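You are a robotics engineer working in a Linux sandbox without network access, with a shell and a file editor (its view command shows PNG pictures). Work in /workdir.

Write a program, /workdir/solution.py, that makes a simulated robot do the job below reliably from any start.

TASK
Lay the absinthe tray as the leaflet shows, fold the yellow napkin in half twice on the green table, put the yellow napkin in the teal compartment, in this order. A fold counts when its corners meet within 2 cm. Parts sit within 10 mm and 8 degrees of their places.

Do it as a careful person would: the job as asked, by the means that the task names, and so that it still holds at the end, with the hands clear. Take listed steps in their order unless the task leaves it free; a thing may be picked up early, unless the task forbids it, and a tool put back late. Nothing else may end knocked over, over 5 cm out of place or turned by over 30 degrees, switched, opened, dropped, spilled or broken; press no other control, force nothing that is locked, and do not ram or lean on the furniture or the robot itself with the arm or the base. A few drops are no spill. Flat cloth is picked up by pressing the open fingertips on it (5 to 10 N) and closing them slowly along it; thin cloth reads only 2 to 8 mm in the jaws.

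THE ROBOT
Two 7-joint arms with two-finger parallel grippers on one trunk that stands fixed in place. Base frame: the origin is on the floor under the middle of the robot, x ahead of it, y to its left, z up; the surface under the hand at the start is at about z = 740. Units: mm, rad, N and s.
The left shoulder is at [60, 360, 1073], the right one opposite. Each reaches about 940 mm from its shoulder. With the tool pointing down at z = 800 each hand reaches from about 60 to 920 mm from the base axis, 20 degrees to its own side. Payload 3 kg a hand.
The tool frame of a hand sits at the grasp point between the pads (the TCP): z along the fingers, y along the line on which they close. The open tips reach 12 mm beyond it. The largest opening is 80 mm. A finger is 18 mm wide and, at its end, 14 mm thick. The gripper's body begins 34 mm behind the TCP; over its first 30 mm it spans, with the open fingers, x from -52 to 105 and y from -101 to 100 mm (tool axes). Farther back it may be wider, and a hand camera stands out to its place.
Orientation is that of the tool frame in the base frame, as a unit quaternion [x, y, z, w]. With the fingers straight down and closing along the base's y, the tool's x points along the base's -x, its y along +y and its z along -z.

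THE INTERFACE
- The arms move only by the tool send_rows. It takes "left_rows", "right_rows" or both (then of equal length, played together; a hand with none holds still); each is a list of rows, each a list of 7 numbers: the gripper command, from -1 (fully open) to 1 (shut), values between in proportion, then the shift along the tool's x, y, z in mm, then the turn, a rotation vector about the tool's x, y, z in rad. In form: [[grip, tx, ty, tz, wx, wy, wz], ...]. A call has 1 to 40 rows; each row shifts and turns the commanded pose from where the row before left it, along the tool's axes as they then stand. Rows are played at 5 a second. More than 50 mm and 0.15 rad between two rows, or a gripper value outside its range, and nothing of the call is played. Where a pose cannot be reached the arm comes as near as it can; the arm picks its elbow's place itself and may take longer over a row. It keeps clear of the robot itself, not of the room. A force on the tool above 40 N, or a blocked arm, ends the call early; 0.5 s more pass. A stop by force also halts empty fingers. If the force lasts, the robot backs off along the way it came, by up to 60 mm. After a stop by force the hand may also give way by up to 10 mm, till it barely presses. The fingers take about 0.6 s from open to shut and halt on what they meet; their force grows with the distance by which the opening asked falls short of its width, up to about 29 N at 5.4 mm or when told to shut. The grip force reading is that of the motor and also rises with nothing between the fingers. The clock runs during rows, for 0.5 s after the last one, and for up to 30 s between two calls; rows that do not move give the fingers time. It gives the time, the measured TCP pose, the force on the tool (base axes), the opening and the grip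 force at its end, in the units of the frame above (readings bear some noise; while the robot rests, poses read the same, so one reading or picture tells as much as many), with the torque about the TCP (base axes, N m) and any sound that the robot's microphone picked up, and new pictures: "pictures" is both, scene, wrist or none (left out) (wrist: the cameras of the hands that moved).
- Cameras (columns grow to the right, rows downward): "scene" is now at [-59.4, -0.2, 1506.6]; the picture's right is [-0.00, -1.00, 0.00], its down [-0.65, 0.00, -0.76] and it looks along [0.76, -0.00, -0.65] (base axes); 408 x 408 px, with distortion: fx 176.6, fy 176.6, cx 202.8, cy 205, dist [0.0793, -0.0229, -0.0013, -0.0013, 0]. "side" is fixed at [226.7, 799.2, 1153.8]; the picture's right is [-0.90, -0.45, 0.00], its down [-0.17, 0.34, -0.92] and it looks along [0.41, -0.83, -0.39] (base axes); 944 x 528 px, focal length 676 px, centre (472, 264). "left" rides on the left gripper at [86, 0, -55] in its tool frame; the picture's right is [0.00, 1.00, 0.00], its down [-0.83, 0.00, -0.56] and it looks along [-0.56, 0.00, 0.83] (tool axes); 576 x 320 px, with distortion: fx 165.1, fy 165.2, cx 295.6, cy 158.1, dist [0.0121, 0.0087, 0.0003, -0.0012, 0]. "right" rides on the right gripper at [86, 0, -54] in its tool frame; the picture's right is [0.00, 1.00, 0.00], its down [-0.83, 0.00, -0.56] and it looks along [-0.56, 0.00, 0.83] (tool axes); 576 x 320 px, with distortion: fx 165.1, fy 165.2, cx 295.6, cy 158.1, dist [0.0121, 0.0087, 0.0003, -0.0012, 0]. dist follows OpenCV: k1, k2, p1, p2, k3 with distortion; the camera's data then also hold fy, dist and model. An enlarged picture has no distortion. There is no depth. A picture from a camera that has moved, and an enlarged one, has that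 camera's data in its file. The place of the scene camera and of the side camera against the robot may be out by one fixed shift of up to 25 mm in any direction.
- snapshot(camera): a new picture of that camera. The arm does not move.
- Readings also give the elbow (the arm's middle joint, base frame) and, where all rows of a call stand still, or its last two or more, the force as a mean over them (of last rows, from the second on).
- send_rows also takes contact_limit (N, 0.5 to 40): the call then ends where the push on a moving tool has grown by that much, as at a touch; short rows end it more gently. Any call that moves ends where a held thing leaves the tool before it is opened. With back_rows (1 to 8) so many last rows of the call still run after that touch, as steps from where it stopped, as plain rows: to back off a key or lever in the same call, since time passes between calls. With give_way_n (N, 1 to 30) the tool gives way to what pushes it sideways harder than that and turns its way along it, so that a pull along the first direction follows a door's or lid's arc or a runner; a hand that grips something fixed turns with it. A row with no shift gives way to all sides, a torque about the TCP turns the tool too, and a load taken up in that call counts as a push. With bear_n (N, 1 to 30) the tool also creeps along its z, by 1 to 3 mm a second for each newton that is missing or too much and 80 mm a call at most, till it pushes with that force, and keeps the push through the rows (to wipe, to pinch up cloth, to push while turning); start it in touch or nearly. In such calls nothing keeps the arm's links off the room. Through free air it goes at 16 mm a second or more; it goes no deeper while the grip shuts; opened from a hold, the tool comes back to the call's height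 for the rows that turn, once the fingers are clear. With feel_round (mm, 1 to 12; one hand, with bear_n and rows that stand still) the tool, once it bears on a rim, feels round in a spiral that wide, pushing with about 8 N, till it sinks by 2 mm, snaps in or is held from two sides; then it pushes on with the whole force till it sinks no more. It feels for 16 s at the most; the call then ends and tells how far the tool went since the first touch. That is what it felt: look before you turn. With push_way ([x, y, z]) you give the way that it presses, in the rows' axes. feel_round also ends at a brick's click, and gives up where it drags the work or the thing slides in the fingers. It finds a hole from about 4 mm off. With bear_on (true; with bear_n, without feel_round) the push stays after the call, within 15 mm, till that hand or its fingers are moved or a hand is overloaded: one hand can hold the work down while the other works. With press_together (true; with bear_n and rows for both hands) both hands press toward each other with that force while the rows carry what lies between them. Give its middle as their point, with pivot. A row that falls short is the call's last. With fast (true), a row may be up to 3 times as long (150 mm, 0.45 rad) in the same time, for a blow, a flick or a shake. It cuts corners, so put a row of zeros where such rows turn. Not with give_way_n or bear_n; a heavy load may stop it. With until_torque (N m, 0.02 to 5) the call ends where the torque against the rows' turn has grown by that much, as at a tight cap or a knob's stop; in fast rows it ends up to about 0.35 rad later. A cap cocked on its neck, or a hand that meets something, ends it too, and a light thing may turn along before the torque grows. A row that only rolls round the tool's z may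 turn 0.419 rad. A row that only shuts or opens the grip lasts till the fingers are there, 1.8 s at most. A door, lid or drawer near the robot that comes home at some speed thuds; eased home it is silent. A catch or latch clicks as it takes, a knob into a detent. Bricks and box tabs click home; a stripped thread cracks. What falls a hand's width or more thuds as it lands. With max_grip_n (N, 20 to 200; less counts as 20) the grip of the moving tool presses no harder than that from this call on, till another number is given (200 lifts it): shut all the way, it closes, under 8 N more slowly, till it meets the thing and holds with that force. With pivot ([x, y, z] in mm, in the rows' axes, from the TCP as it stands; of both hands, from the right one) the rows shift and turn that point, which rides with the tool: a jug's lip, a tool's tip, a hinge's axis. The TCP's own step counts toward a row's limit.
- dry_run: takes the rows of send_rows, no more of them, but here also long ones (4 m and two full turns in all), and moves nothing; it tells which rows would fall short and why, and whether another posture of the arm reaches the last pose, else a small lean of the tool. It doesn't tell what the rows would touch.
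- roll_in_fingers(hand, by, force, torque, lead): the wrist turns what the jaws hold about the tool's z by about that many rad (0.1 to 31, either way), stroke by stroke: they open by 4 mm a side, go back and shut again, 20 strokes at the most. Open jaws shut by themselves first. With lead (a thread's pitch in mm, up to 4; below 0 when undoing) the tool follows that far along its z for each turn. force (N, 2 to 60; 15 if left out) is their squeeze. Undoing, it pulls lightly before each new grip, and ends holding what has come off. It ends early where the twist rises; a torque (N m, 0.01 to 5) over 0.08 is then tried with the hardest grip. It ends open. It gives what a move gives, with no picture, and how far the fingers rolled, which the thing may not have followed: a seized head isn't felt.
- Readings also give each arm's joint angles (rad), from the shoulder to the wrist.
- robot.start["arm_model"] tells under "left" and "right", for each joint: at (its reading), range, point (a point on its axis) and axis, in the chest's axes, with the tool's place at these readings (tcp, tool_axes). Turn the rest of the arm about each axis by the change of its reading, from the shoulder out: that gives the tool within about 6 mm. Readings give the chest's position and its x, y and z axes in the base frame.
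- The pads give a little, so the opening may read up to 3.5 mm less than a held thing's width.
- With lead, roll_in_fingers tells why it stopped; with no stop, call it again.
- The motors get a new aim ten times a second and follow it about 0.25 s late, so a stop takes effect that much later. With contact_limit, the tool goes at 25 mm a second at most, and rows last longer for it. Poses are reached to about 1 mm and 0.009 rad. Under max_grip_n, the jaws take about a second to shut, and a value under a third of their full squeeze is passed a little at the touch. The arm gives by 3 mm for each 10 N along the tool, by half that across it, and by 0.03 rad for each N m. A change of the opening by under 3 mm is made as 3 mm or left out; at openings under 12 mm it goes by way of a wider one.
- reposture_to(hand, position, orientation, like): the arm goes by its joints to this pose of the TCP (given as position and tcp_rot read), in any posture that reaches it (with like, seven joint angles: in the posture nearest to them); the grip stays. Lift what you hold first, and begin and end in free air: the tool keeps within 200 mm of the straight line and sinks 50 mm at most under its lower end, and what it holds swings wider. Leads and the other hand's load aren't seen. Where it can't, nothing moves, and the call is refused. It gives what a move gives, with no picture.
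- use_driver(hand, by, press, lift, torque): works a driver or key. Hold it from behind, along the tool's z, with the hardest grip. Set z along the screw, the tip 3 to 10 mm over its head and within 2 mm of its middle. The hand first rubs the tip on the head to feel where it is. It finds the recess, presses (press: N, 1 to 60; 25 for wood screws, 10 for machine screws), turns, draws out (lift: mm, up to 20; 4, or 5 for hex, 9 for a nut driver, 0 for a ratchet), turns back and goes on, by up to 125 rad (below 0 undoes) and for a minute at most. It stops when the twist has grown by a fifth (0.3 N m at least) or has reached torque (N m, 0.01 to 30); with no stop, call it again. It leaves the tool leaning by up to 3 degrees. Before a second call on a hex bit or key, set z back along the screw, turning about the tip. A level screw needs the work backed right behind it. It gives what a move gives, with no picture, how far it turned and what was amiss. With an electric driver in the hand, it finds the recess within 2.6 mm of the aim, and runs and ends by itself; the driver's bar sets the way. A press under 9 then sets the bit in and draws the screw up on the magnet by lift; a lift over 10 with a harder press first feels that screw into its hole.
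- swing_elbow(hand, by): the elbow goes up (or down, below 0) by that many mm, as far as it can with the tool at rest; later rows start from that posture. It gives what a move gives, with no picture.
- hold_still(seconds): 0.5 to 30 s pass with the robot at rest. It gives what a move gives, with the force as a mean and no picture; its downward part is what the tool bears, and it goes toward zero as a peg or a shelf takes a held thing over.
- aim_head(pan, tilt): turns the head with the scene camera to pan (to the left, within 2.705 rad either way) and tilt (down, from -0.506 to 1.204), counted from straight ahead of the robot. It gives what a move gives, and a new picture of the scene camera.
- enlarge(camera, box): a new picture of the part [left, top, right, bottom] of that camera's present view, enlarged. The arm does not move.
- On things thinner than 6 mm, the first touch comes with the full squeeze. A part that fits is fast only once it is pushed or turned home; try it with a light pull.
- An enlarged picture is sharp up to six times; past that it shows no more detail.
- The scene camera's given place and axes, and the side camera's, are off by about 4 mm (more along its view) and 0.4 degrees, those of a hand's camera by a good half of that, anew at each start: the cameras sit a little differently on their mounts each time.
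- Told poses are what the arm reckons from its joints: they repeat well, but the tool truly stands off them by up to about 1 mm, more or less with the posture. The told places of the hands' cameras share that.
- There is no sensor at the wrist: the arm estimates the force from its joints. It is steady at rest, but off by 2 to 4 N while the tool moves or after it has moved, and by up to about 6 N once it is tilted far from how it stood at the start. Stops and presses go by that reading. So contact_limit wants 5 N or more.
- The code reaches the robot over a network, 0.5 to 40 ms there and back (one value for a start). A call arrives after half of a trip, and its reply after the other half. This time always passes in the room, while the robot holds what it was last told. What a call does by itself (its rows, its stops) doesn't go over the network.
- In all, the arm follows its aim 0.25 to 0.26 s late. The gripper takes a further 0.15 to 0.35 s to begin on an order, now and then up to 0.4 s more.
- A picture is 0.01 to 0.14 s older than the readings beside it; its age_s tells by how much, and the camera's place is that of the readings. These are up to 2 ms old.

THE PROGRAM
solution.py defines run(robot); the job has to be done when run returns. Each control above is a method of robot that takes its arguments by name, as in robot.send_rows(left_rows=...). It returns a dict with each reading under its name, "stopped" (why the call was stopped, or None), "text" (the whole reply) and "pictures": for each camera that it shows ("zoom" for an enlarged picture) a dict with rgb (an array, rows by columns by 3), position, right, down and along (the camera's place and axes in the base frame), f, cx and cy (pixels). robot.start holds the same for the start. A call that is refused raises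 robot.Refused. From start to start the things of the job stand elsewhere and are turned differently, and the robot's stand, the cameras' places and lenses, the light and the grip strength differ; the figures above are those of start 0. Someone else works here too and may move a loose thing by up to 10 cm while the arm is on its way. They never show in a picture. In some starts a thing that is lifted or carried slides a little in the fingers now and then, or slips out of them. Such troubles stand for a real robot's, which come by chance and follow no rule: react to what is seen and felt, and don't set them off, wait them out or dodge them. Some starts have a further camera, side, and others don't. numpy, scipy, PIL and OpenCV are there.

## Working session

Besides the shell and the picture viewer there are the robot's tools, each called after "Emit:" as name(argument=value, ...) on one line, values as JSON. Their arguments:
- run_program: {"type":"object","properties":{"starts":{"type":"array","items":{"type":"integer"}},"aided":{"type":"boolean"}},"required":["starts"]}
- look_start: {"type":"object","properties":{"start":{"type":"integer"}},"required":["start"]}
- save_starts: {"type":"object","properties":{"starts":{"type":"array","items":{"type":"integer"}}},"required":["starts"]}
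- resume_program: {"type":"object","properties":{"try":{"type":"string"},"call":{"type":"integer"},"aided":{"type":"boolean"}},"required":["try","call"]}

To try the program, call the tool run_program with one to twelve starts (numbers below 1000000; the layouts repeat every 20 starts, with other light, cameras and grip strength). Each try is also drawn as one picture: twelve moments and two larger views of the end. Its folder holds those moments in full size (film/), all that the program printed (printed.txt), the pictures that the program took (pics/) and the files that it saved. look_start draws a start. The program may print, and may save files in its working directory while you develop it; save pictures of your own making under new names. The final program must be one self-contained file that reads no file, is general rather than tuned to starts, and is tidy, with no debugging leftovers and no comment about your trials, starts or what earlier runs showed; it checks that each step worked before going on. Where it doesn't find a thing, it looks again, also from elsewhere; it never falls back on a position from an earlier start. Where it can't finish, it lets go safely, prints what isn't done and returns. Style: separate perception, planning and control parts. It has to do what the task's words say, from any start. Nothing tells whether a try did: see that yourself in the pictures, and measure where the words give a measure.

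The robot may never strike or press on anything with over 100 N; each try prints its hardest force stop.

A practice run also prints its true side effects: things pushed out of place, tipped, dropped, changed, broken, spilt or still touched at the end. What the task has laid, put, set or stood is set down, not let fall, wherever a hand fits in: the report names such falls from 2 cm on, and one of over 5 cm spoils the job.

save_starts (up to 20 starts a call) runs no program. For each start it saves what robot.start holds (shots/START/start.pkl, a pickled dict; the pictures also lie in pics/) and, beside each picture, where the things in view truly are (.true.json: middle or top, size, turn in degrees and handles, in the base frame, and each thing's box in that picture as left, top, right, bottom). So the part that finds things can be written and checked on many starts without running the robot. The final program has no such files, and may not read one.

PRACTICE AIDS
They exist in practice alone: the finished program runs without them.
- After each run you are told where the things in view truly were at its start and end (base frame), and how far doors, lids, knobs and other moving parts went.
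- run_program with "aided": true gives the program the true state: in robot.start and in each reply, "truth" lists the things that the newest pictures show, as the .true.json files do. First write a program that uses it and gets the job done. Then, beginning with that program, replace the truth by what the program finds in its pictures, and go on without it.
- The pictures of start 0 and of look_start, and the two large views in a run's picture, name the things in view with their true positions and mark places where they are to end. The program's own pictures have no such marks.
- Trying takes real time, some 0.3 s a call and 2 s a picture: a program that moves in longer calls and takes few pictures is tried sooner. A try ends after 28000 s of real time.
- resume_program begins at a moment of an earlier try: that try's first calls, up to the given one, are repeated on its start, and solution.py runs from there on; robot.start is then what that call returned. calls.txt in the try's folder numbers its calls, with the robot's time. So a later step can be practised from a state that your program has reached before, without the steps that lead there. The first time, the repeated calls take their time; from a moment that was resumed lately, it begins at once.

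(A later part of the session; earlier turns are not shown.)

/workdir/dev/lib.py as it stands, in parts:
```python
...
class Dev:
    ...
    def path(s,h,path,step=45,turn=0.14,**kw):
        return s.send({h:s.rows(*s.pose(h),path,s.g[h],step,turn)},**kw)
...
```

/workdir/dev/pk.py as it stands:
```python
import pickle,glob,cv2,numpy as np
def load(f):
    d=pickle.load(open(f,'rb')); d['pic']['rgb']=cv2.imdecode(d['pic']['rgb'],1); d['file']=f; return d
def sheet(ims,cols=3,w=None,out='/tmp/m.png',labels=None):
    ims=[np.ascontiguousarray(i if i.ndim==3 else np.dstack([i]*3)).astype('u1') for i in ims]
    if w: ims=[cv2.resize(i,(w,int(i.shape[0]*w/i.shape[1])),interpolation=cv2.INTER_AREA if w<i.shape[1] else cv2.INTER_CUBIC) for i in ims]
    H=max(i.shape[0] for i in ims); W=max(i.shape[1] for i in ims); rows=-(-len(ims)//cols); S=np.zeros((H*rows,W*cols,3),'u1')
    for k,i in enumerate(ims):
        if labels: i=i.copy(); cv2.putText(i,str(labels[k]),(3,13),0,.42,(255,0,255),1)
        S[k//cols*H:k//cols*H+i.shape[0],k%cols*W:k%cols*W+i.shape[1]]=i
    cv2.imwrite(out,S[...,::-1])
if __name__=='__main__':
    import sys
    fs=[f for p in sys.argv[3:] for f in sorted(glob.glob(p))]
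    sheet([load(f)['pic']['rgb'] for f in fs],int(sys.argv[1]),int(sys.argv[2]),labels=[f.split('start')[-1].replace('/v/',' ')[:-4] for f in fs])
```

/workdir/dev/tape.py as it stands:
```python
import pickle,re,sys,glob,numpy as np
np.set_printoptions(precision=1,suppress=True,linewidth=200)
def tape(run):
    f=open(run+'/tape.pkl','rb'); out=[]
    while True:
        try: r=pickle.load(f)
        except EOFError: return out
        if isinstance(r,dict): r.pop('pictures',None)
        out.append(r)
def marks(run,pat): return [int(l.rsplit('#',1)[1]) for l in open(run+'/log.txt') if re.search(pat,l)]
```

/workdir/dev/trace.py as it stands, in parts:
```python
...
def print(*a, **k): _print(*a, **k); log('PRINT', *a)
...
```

View /tmp/m.png

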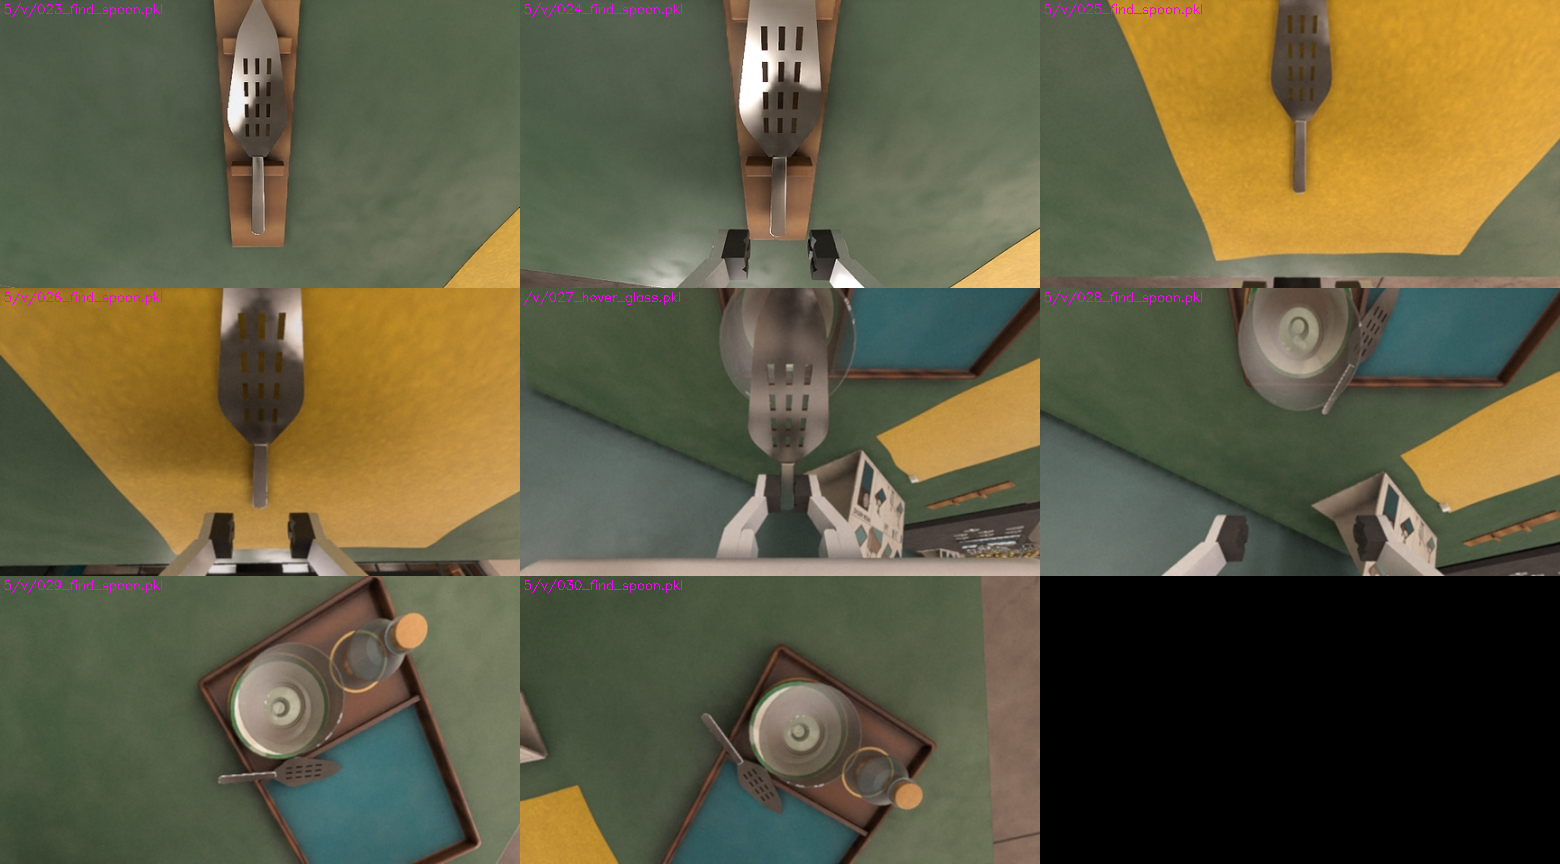

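```bash
cd /workdir; grep -v -E '^  (see|rec) (leaflet|tray|rest|table|cube|glass|carafe|spoon|saucer) (8 12|fit)' runs/084_start794/log.txt | grep -A30 'NAP B' | cut -c1-230; python3 dev/pk.py 3 520 'runs/084_start794/v/*lying*' 'runs/084_start780/v/*lying*'; python3 - <<'E'
import sys,glob; sys.path.insert(0,'dev')
from tape import *
for run,rng in (('runs/084_start794',range(334,344)),('runs/084_start780',range(193,201)),('runs/084_start799',range(187,197))):
  T=tape(run)
  for i in rng:
    r=T[i]
    if isinstance(r,dict) and 'left_opening' in r: print(i,r['time_s'],np.array(r['left_position']),r['left_opening'],r['left_contact_force'],r['left_ft_torque'],r['left_joint angles'],str(r.get('stopped'))[:30])
E
```

```text
NAP B [-1.6,-4.] -2.9 [[2,0],[-6,-9]] #324
  REFUSED reposture right [638.6,-68.3,939.1,1.5,-0.,-0.2] #329
NAP folded S 12.8 [[-7,3],[2,-6],[4,-2],[2,4]] way -133 B [[28,0],[19,-9],[23,-11],[29,-9]] #334
  STOP left stopped in row 24 (left hand): the force on the tool passed its limit  [-1.9,-89.6,-1.8] [757.3,3.8,751.7,-0.6,-0.,0.] [0.6,1.3,-0.2,0.9,0.2,1.,-0.2] [] #340
PRINT Looking again: stopped in row 24 (left hand): the force on the tool passed its limit at 40 N (the readings are from after the stop); the commanded pose is now the measured one #341
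NAP folded S 13.5 [[-7,3],[2,-6],[4,-1],[1,5]] way -130 B [[-65,49],[-54,40],[-54,45],[-57,51]] #364
  STOP left None [-53.7,-158.3,0.2] [772.3,-1.,753.7,-1.2,0.,0.] [0.5,1.5,0.,0.5,-0.,1.2,-0.7] ['left hand out of reach, approached as far as the arm can: row 15 (row 15: the arm is stretched; short by 12.0 mm and 0.07 rad)'] #370
PRINT Looking again: the left hand fell short #370
NAP folded S 12.7 [[-7,4],[2,-6],[4,-2],[2,4]] way -156 B [[-26,-31],[-14,-26],[-16,-23],[-23,-23]] #392
  STOP left None [-139.9,-187.4,0.3] [767.3,-9.9,753.8,-1.8,-0.,-0.] [0.5,1.5,-0.1,0.4,0.1,1.2,-1.4] ['left hand out of reach, approached as far as the arm can: row 10 (row 10: the arm is stretched; short by 5.0 mm and 0.035 rad)'
PRINT Looking again: the left hand fell short #399
NAP folded S 11.4 [[-6,3],[3,-4],[2,-3],[1,4]] way -112 B [[89,-93],[92,-82],[92,-83],[86,-87]] #422
  STOP left None [-141.7,-187.8,0.5] [766.3,-13.2,754.,-1.9,-0.,-0.] [0.5,1.4,0.1,0.5,-0.1,1.2,-1.4] ['left hand out of reach, approached as far as the arm can: row 2 (row 2: the arm is stretched; short by 6.0 mm and 0.035 rad)'] 
PRINT Looking again: the left hand fell short #427
  STOP left None [-2.5,-0.1,-5.2] [337.5,679.9,1074.8,0.,0.,0.] [-0.3,-0.4,-0.5,2.5,-0.2,1.1,-0.7] [] #429
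NAP folded S 11.8 [[-5,5],[3,-3],[2,-4],[0,2]] way -112 B [[88,-93],[92,-82],[94,-83],[89,-87]] #448
  STOP left None [-141.6,-189.2,1.1] [765.7,-15.,754.6,-1.9,0.,-0.] [0.4,1.4,0.1,0.5,-0.1,1.2,-1.4] ['left hand out of reach, approached as far as the arm can: row 2 (row 2: the arm is stretched; short by 6.0 mm and 0.035 rad)'] #
PRINT Looking again: the left hand fell short #453
  STOP left None [-1.5,-0.2,-5.1] [338.5,679.8,1074.9,-0.,0.,0.] [-0.3,-0.4,-0.5,2.5,-0.2,1.1,-0.7] [] #455
NAP folded S 12.1 [[-5,5],[3,-3],[2,-4],[0,2]] way -112 B [[88,-93],[93,-82],[94,-83],[89,-87]] #475
  STOP left None [-141.7,-188.5,0.] [765.6,-14.,753.5,-1.9,-0.,0.] [0.5,1.5,-0.1,0.4,0.1,1.2,-1.4] ['left hand out of reach, approached as far as the arm can: row 2 (row 2: the arm is stretched; short by 7.0 mm and 0.035 rad)'] #4
PRINT Looking again: the left hand fell short #481
PRINT Not done: putting the napkin in the teal compartment (given up after 6 tries) #497
335 651.5 [536.4 -97.7 804.2] 44.0 [0.0, 2.2, 1.2] [-0.23, 0.09, -0.01] [0.466, 0.744, 0.326, 1.747, -0.339, 0.71, -1.346] None
336 652.6 [536.4 -97.8 804.9] 44.0 [-0.4, 0.8, 0.3] [0.01, -0.05, 0.01] [0.703, 0.71, 0.066, 1.752, -0.056, 0.684, -1.522] None
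337 653.5 [537.1 -97.3 761.2] 44.0 [2.6, -0.4, 1.1] [0.05, 0.21, 0.12] [0.712, 0.801, 0.056, 1.724, -0.08, 0.621, -1.503] None
338 654.4 [537.  -96.8 753.1] 44.0 [2.3, -0.6, -0.2] [-0.04, 0.22, 0.04] [0.705, 0.817, 0.063, 1.724, -0.08, 0.6, -1.515] None
339 656.1 [552.1 -80.4 754.2] 44.0 [1.6, -0.9, 0.7] [-0.01, 0.11, -0.08] [0.67, 0.813, 0.063, 1.726, -0.079, 0.6, -1.541] None
340 661.3 [757.3   3.8 751.7] 44.0 [0.7, 0.3, 2.7] [0.01, 0.05, 0.02] [0.574, 1.264, -0.199, 0.874, 0.225, 1.021, -0.234] stopped in row 24 (left hand):
341 662.8 [757.4   3.7 752.1] 44.0 [1.1, 0.1, 2.2] [-0.01, 0.06, -0.01] [0.574, 1.264, -0.199, 0.873, 0.225, 1.023, -0.234] None
342 665.1 [757.5   4.1 939.7] 44.0 [3.2, 0.4, -0.7] [-0.14, 0.27, 0.03] [0.581, 0.958, -0.206, 0.942, 0.18, 1.257, -0.223] None
343 671.9 [ 337.9  677.7 1081.9] 44.0 [-0.6, -2.2, 1.0] [0.16, -0.04, 0.09] [0.047, -0.574, -0.803, 2.429, -0.442, 1.173, -0.485] None
194 412.8 [479.9 -97.4 803.2] 44.0 [-0.4, 1.7, 0.2] [-0.05, -0.09, 0.06] [0.483, 0.654, 0.349, 1.925, -0.36, 0.618, -1.33] None
195 413.9 [480.1 -97.3 802.9] 44.0 [-0.9, 0.8, -1.0] [-0.08, -0.17, -0.14] [0.74, 0.618, 0.087, 1.939, -0.077, 0.579, -1.513] None
196 415.0 [479.8 -96.4 761.5] 44.0 [-0.3, -0.2, 0.2] [-0.05, -0.08, -0.06] [0.752, 0.71, 0.073, 1.906, -0.105, 0.532, -1.491] None
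197 416.2 [479.7 -97.  753.8] 44.0 [-1.4, 1.4, 1.2] [-0.05, -0.32, 0.12] [0.749, 0.728, 0.077, 1.901, -0.103, 0.513, -1.492] None
198 417.9 [495.8 -80.4 753.4] 44.0 [-0.7, -0.6, -0.4] [0.14, -0.22, -0.03] [0.71, 0.728, 0.079, 1.906, -0.105, 0.51, -1.529] None
199 423.4 [714.1  13.2 752.9] 43.8 [-0.1, -0.5, 0.4] [0.09, -0.08, 0.06] [0.679, 1.072, -0.267, 1.258, 0.311, 0.855, -0.175] stopped in row 25 (left hand):
200 424.9 [714.   12.3 753. ] 44.0 [-0.1, -0.3, -0.2] [0.06, -0.05, 0.05] [0.679, 1.072, -0.267, 1.258, 0.311, 0.857, -0.175] None
188 387.0 [518.7 -76.1 803.2] 44.1 [-1.3, 1.4, 2.9] [-0.01, -0.15, -0.18] [0.363, 0.7, 0.414, 1.866, -0.442, 0.663, -1.363] None
189 388.1 [519.4 -75.9 803.6] 44.1 [-1.1, 0.8, 3.0] [0.03, -0.11, -0.22] [0.62, 0.649, 0.145, 1.88, -0.159, 0.62, -1.538] None
190 389.0 [516.4 -76.7 761.3] 44.1 [-0.6, 1.1, 2.5] [0.04, -0.01, -0.09] [0.623, 0.74, 0.14, 1.861, -0.182, 0.55, -1.531] None
191 389.9 [518.3 -75.  752.8] 44.1 [0.1, 0.5, 2.0] [-0.06, 0.21, -0.14] [0.62, 0.759, 0.138, 1.852, -0.183, 0.539, -1.534] None
192 391.7 [534.5 -60.1 753.6] 44.1 [-0.8, -0.8, 2.3] [0.07, -0.11, -0.18] [0.586, 0.764, 0.14, 1.834, -0.182, 0.564, -1.569] None
193 398.2 [752.9 106.9 753.8] 44.1 [0.4, -0.1, 0.5] [0.21, -0.05, -0.03] [0.559, 1.059, -0.286, 1.288, 0.342, 0.84, 0.183] None
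194 399.9 [768.1 107.  854. ] 44.1 [-1.8, 0.7, 0.8] [-0.04, -0.11, -0.18] [0.56, 0.929, -0.314, 1.251, 0.29, 1.007, 0.215] None
195 402.4 [726.4 107.7 963.5] 80.0 [0.3, 0.3, 2.9] [0.06, -0.03, 0.01] [0.459, 0.934, -0.255, 0.892, 0.293, 1.665, 0.248] None
```

View /tmp/m.png

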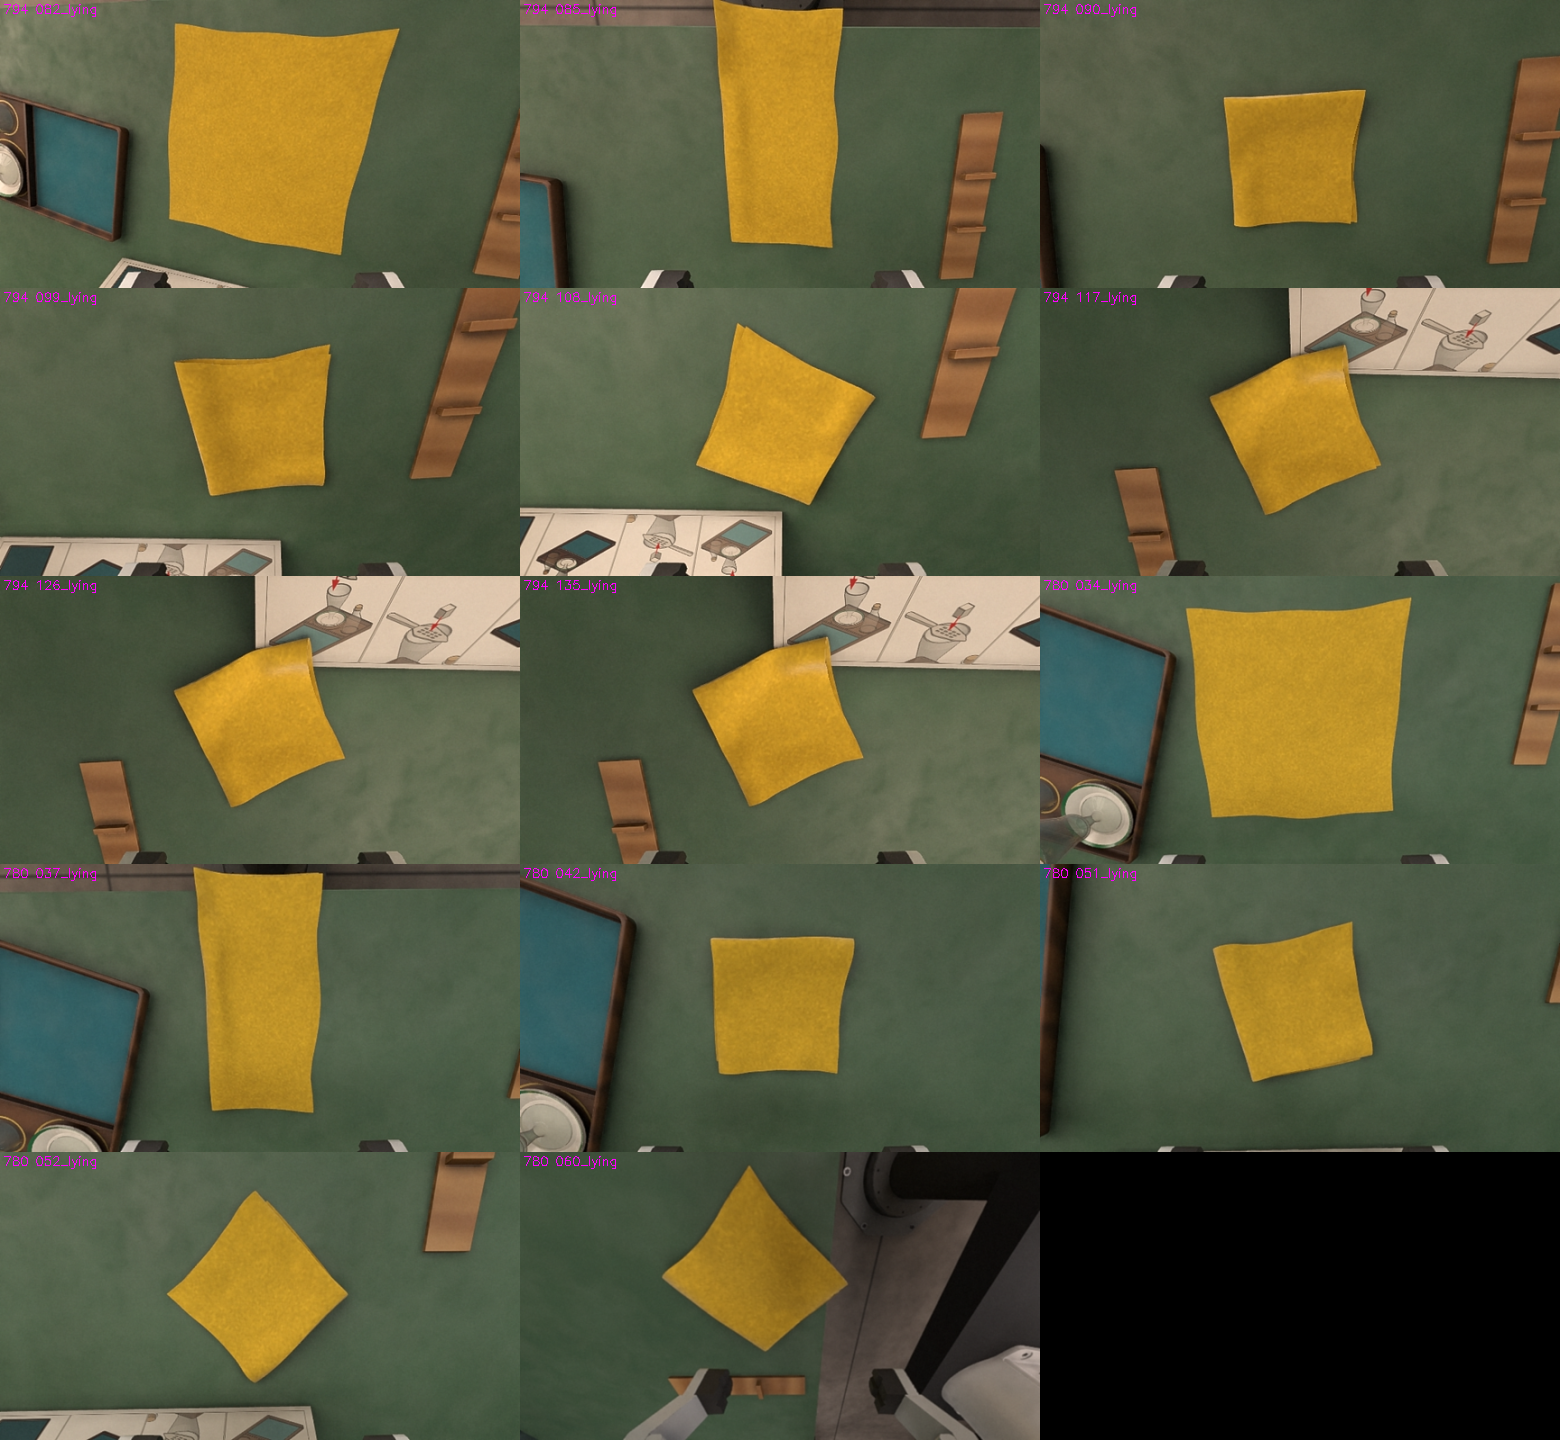

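```bash
cd /workdir; wc -l src/*; cat src/0_head.py src/1_geometry.py
```

```text
   61 src/0_head.py
   98 src/1_geometry.py
  460 src/2_perception.py
  381 src/3_planning.py
  194 src/3b_cloth_planning.py
  110 src/4_control.py
  251 src/5_task.py
  223 src/6_cloth.py
 1778 total
"""Lay the absinthe tray, fold the napkin twice and put it in the teal compartment.

Units are mm and rad. A pose is [x, y, z, yaw, pitch, roll] of a tool in the base frame, with
all angles zero for fingers down and the camera toward the robot. A frame is [x, y, z, yaw] of
an upright thing, taken at the middle of its foot.
"""
import itertools
import math
from collections import namedtuple

import cv2
import numpy as np
from scipy import ndimage, optimize
from scipy.spatial.transform import Rotation

# ======================================================================== the things

HANDS = ('left', 'right')
SIDE = {'left': 1, 'right': -1}
OTHER = {'left': 'right', 'right': 'left'}
UP = np.array([0.0, 0.0, 1.0])
DEG = math.pi / 180

TABLE = 740.0
NAPKIN_SIDE = 300.0
FOLDED = ('open', 'folded once', 'folded twice')
PARTS = ('carafe', 'saucer', 'glass', 'spoon', 'cube')  # in the leaflet's order
HEIGHT = {'carafe': 108, 'saucer': 18, 'glass': 127, 'spoon': 4, 'cube': 16, 'rest': 18}
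SYMMETRY = {'carafe': 24, 'saucer': 24, 'glass': 24, 'spoon': 1, 'cube': 4}

# In the tray's frame y points to the end with the rings; in the spoon's, x points to its tip.
SMALL_RING = (61.4, 103.8, 6.0)
LARGE_RING = (-39.5, 103.8, 6.0)
COMPARTMENT = (0.0, -66.0, 6.0)
BLADE_MIDDLE = 25.3
PLACES = {'carafe': SMALL_RING, 'saucer': LARGE_RING, 'glass': (*LARGE_RING[:2], 11),
          'spoon': (LARGE_RING[0] - BLADE_MIDDLE, LARGE_RING[1], 138), 'cube': (*LARGE_RING[:2], 140)}
SUPPORT = {'carafe': 'tray', 'saucer': 'tray', 'glass': 'saucer', 'spoon': 'glass', 'cube': 'spoon'}

# Upright prisms that enclose each thing: x, y, half length, half width, rounding, top.
SOLIDS = {
    'table': [(350, 0, 350, 2000, 0, 0)],
    'carafe': [(0, 0, 0, 0, 27, 80), (0, 0, 0, 0, 17, 108)],
    'saucer': [(0, 0, 0, 0, 55, 18)],
    'glass': [(0, 0, 0, 0, 37, 127)],
    'spoon': [(-42, 0, 33, 5, 1, 4), (33, 0, 27, 4, 16, 4)],
    'cube': [(0, 0, 8, 8, 0, 16)],
    'rest': [(0, 0, 120, 25, 0, 18)],
    'tray': [(0, 0, 107, 172, 0, 6), (104.5, 0, 3, 172, 0, 22), (-104.5, 0, 3, 172, 0, 22),
             (0, 169.5, 107, 3, 0, 22), (0, -169.5, 107, 3, 0, 22), (0, 38, 107, 4, 0, 22)],
    'leaflet': [(100 + s / 2, 0, 100 - s / 2, 212, 0, 1.75 * (s + 25)) for s in range(0, 150, 25)],
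}


class Trouble(Exception):
    """A step went wrong in a way that another look and another try may mend."""


class Unfinished(Exception):
    """A step could not be done."""


# ======================================================================== geometry

def unit(vector):
    return np.asarray(vector, float) / np.linalg.norm(vector)


def heading(angle):
    return np.array([math.cos(angle), math.sin(angle), 0.0])


def bearing(vector):
    return math.atan2(vector[1], vector[0])


def wrap(angle, period=2 * math.pi):
    return (angle + period / 2) % period - period / 2


def distance(a, b):
    """Distance as seen from above."""
    return math.hypot(a[0] - b[0], a[1] - b[1])


def pose_at(point, yaw=0.0, pitch=0.0, roll=0.0):
    return np.array([*point[:3], yaw, pitch, roll], float)


def shifted(pose, by):
    moved = np.array(pose, float)
    moved[..., :3] += by
    return moved


def placed(frame, local):
    """Points, frames or poses given in a thing's frame, in the base frame."""
    local = np.asarray(local, float)
    cos, sin = math.cos(frame[3]), math.sin(frame[3])
    world = local.copy()
    world[..., 0] = cos * local[..., 0] - sin * local[..., 1]
    world[..., 1] = sin * local[..., 0] + cos * local[..., 1]
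    world[..., :4] += np.asarray(frame)[:min(4, local.shape[-1])]
    return world


def seen_from(frame, world):
    """The inverse of placed."""
    local = np.array(world, float)
    local[..., :3] -= frame[:3]
    return placed((0, 0, 0, -frame[3]), local)


def tool_axes(poses):
    """Rotation matrices of poses. Pitch leans the hand to its camera, roll to its +y side."""
    angles = np.asarray(poses)[..., 3:6]
    turns = Rotation.from_euler('ZYX', angles.reshape(-1, 3) * [1, -1, 1] + [0, math.pi, 0])
    return turns.as_matrix().reshape(angles.shape[:-1] + (3, 3))


def shoulder(hand):
    return np.array([60.0, 360.0 * SIDE[hand], 1073.0])


def wrist_twist(hand, poses):
    """How far the last joint stands from the middle of its range."""
    arm = poses[..., :3] - shoulder(hand)
    return poses[..., 3] - np.arctan2(arm[..., 1], arm[..., 0]) + SIDE[hand] * math.pi / 4


def wound(hand, poses):
    """The same poses, with whole turns added so that the yaw lies in the wrist's range."""
    poses = np.array(poses, float)
    twist = wrist_twist(hand, poses)
    poses[..., 3] += wrap(twist) - twist
    return poses


def divided(poses, counts):
    """The points of a broken line after its first, with each leg cut into so many steps."""
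    return np.concatenate([np.linspace(a, b, n + 1)[1:]
                           for a, b, n in zip(poses, poses[1:], counts)])


def step_counts(poses, step, turn):
    legs = np.diff(poses, axis=0)
    need = np.maximum(np.linalg.norm(legs[:, :3], axis=1) / step,
                      np.abs(legs[:, 3:6]).sum(axis=1) / turn)
    return np.maximum(1, np.ceil(need)).astype(int)


def ring(radius, z, count):
    angles = np.linspace(0, 2 * math.pi, count, endpoint=False)
    return np.stack([radius * np.cos(angles), radius * np.sin(angles), np.full(count, z)], axis=1)


def lattice(*ranges):
    return np.array(list(itertools.product(*ranges)), float)
```

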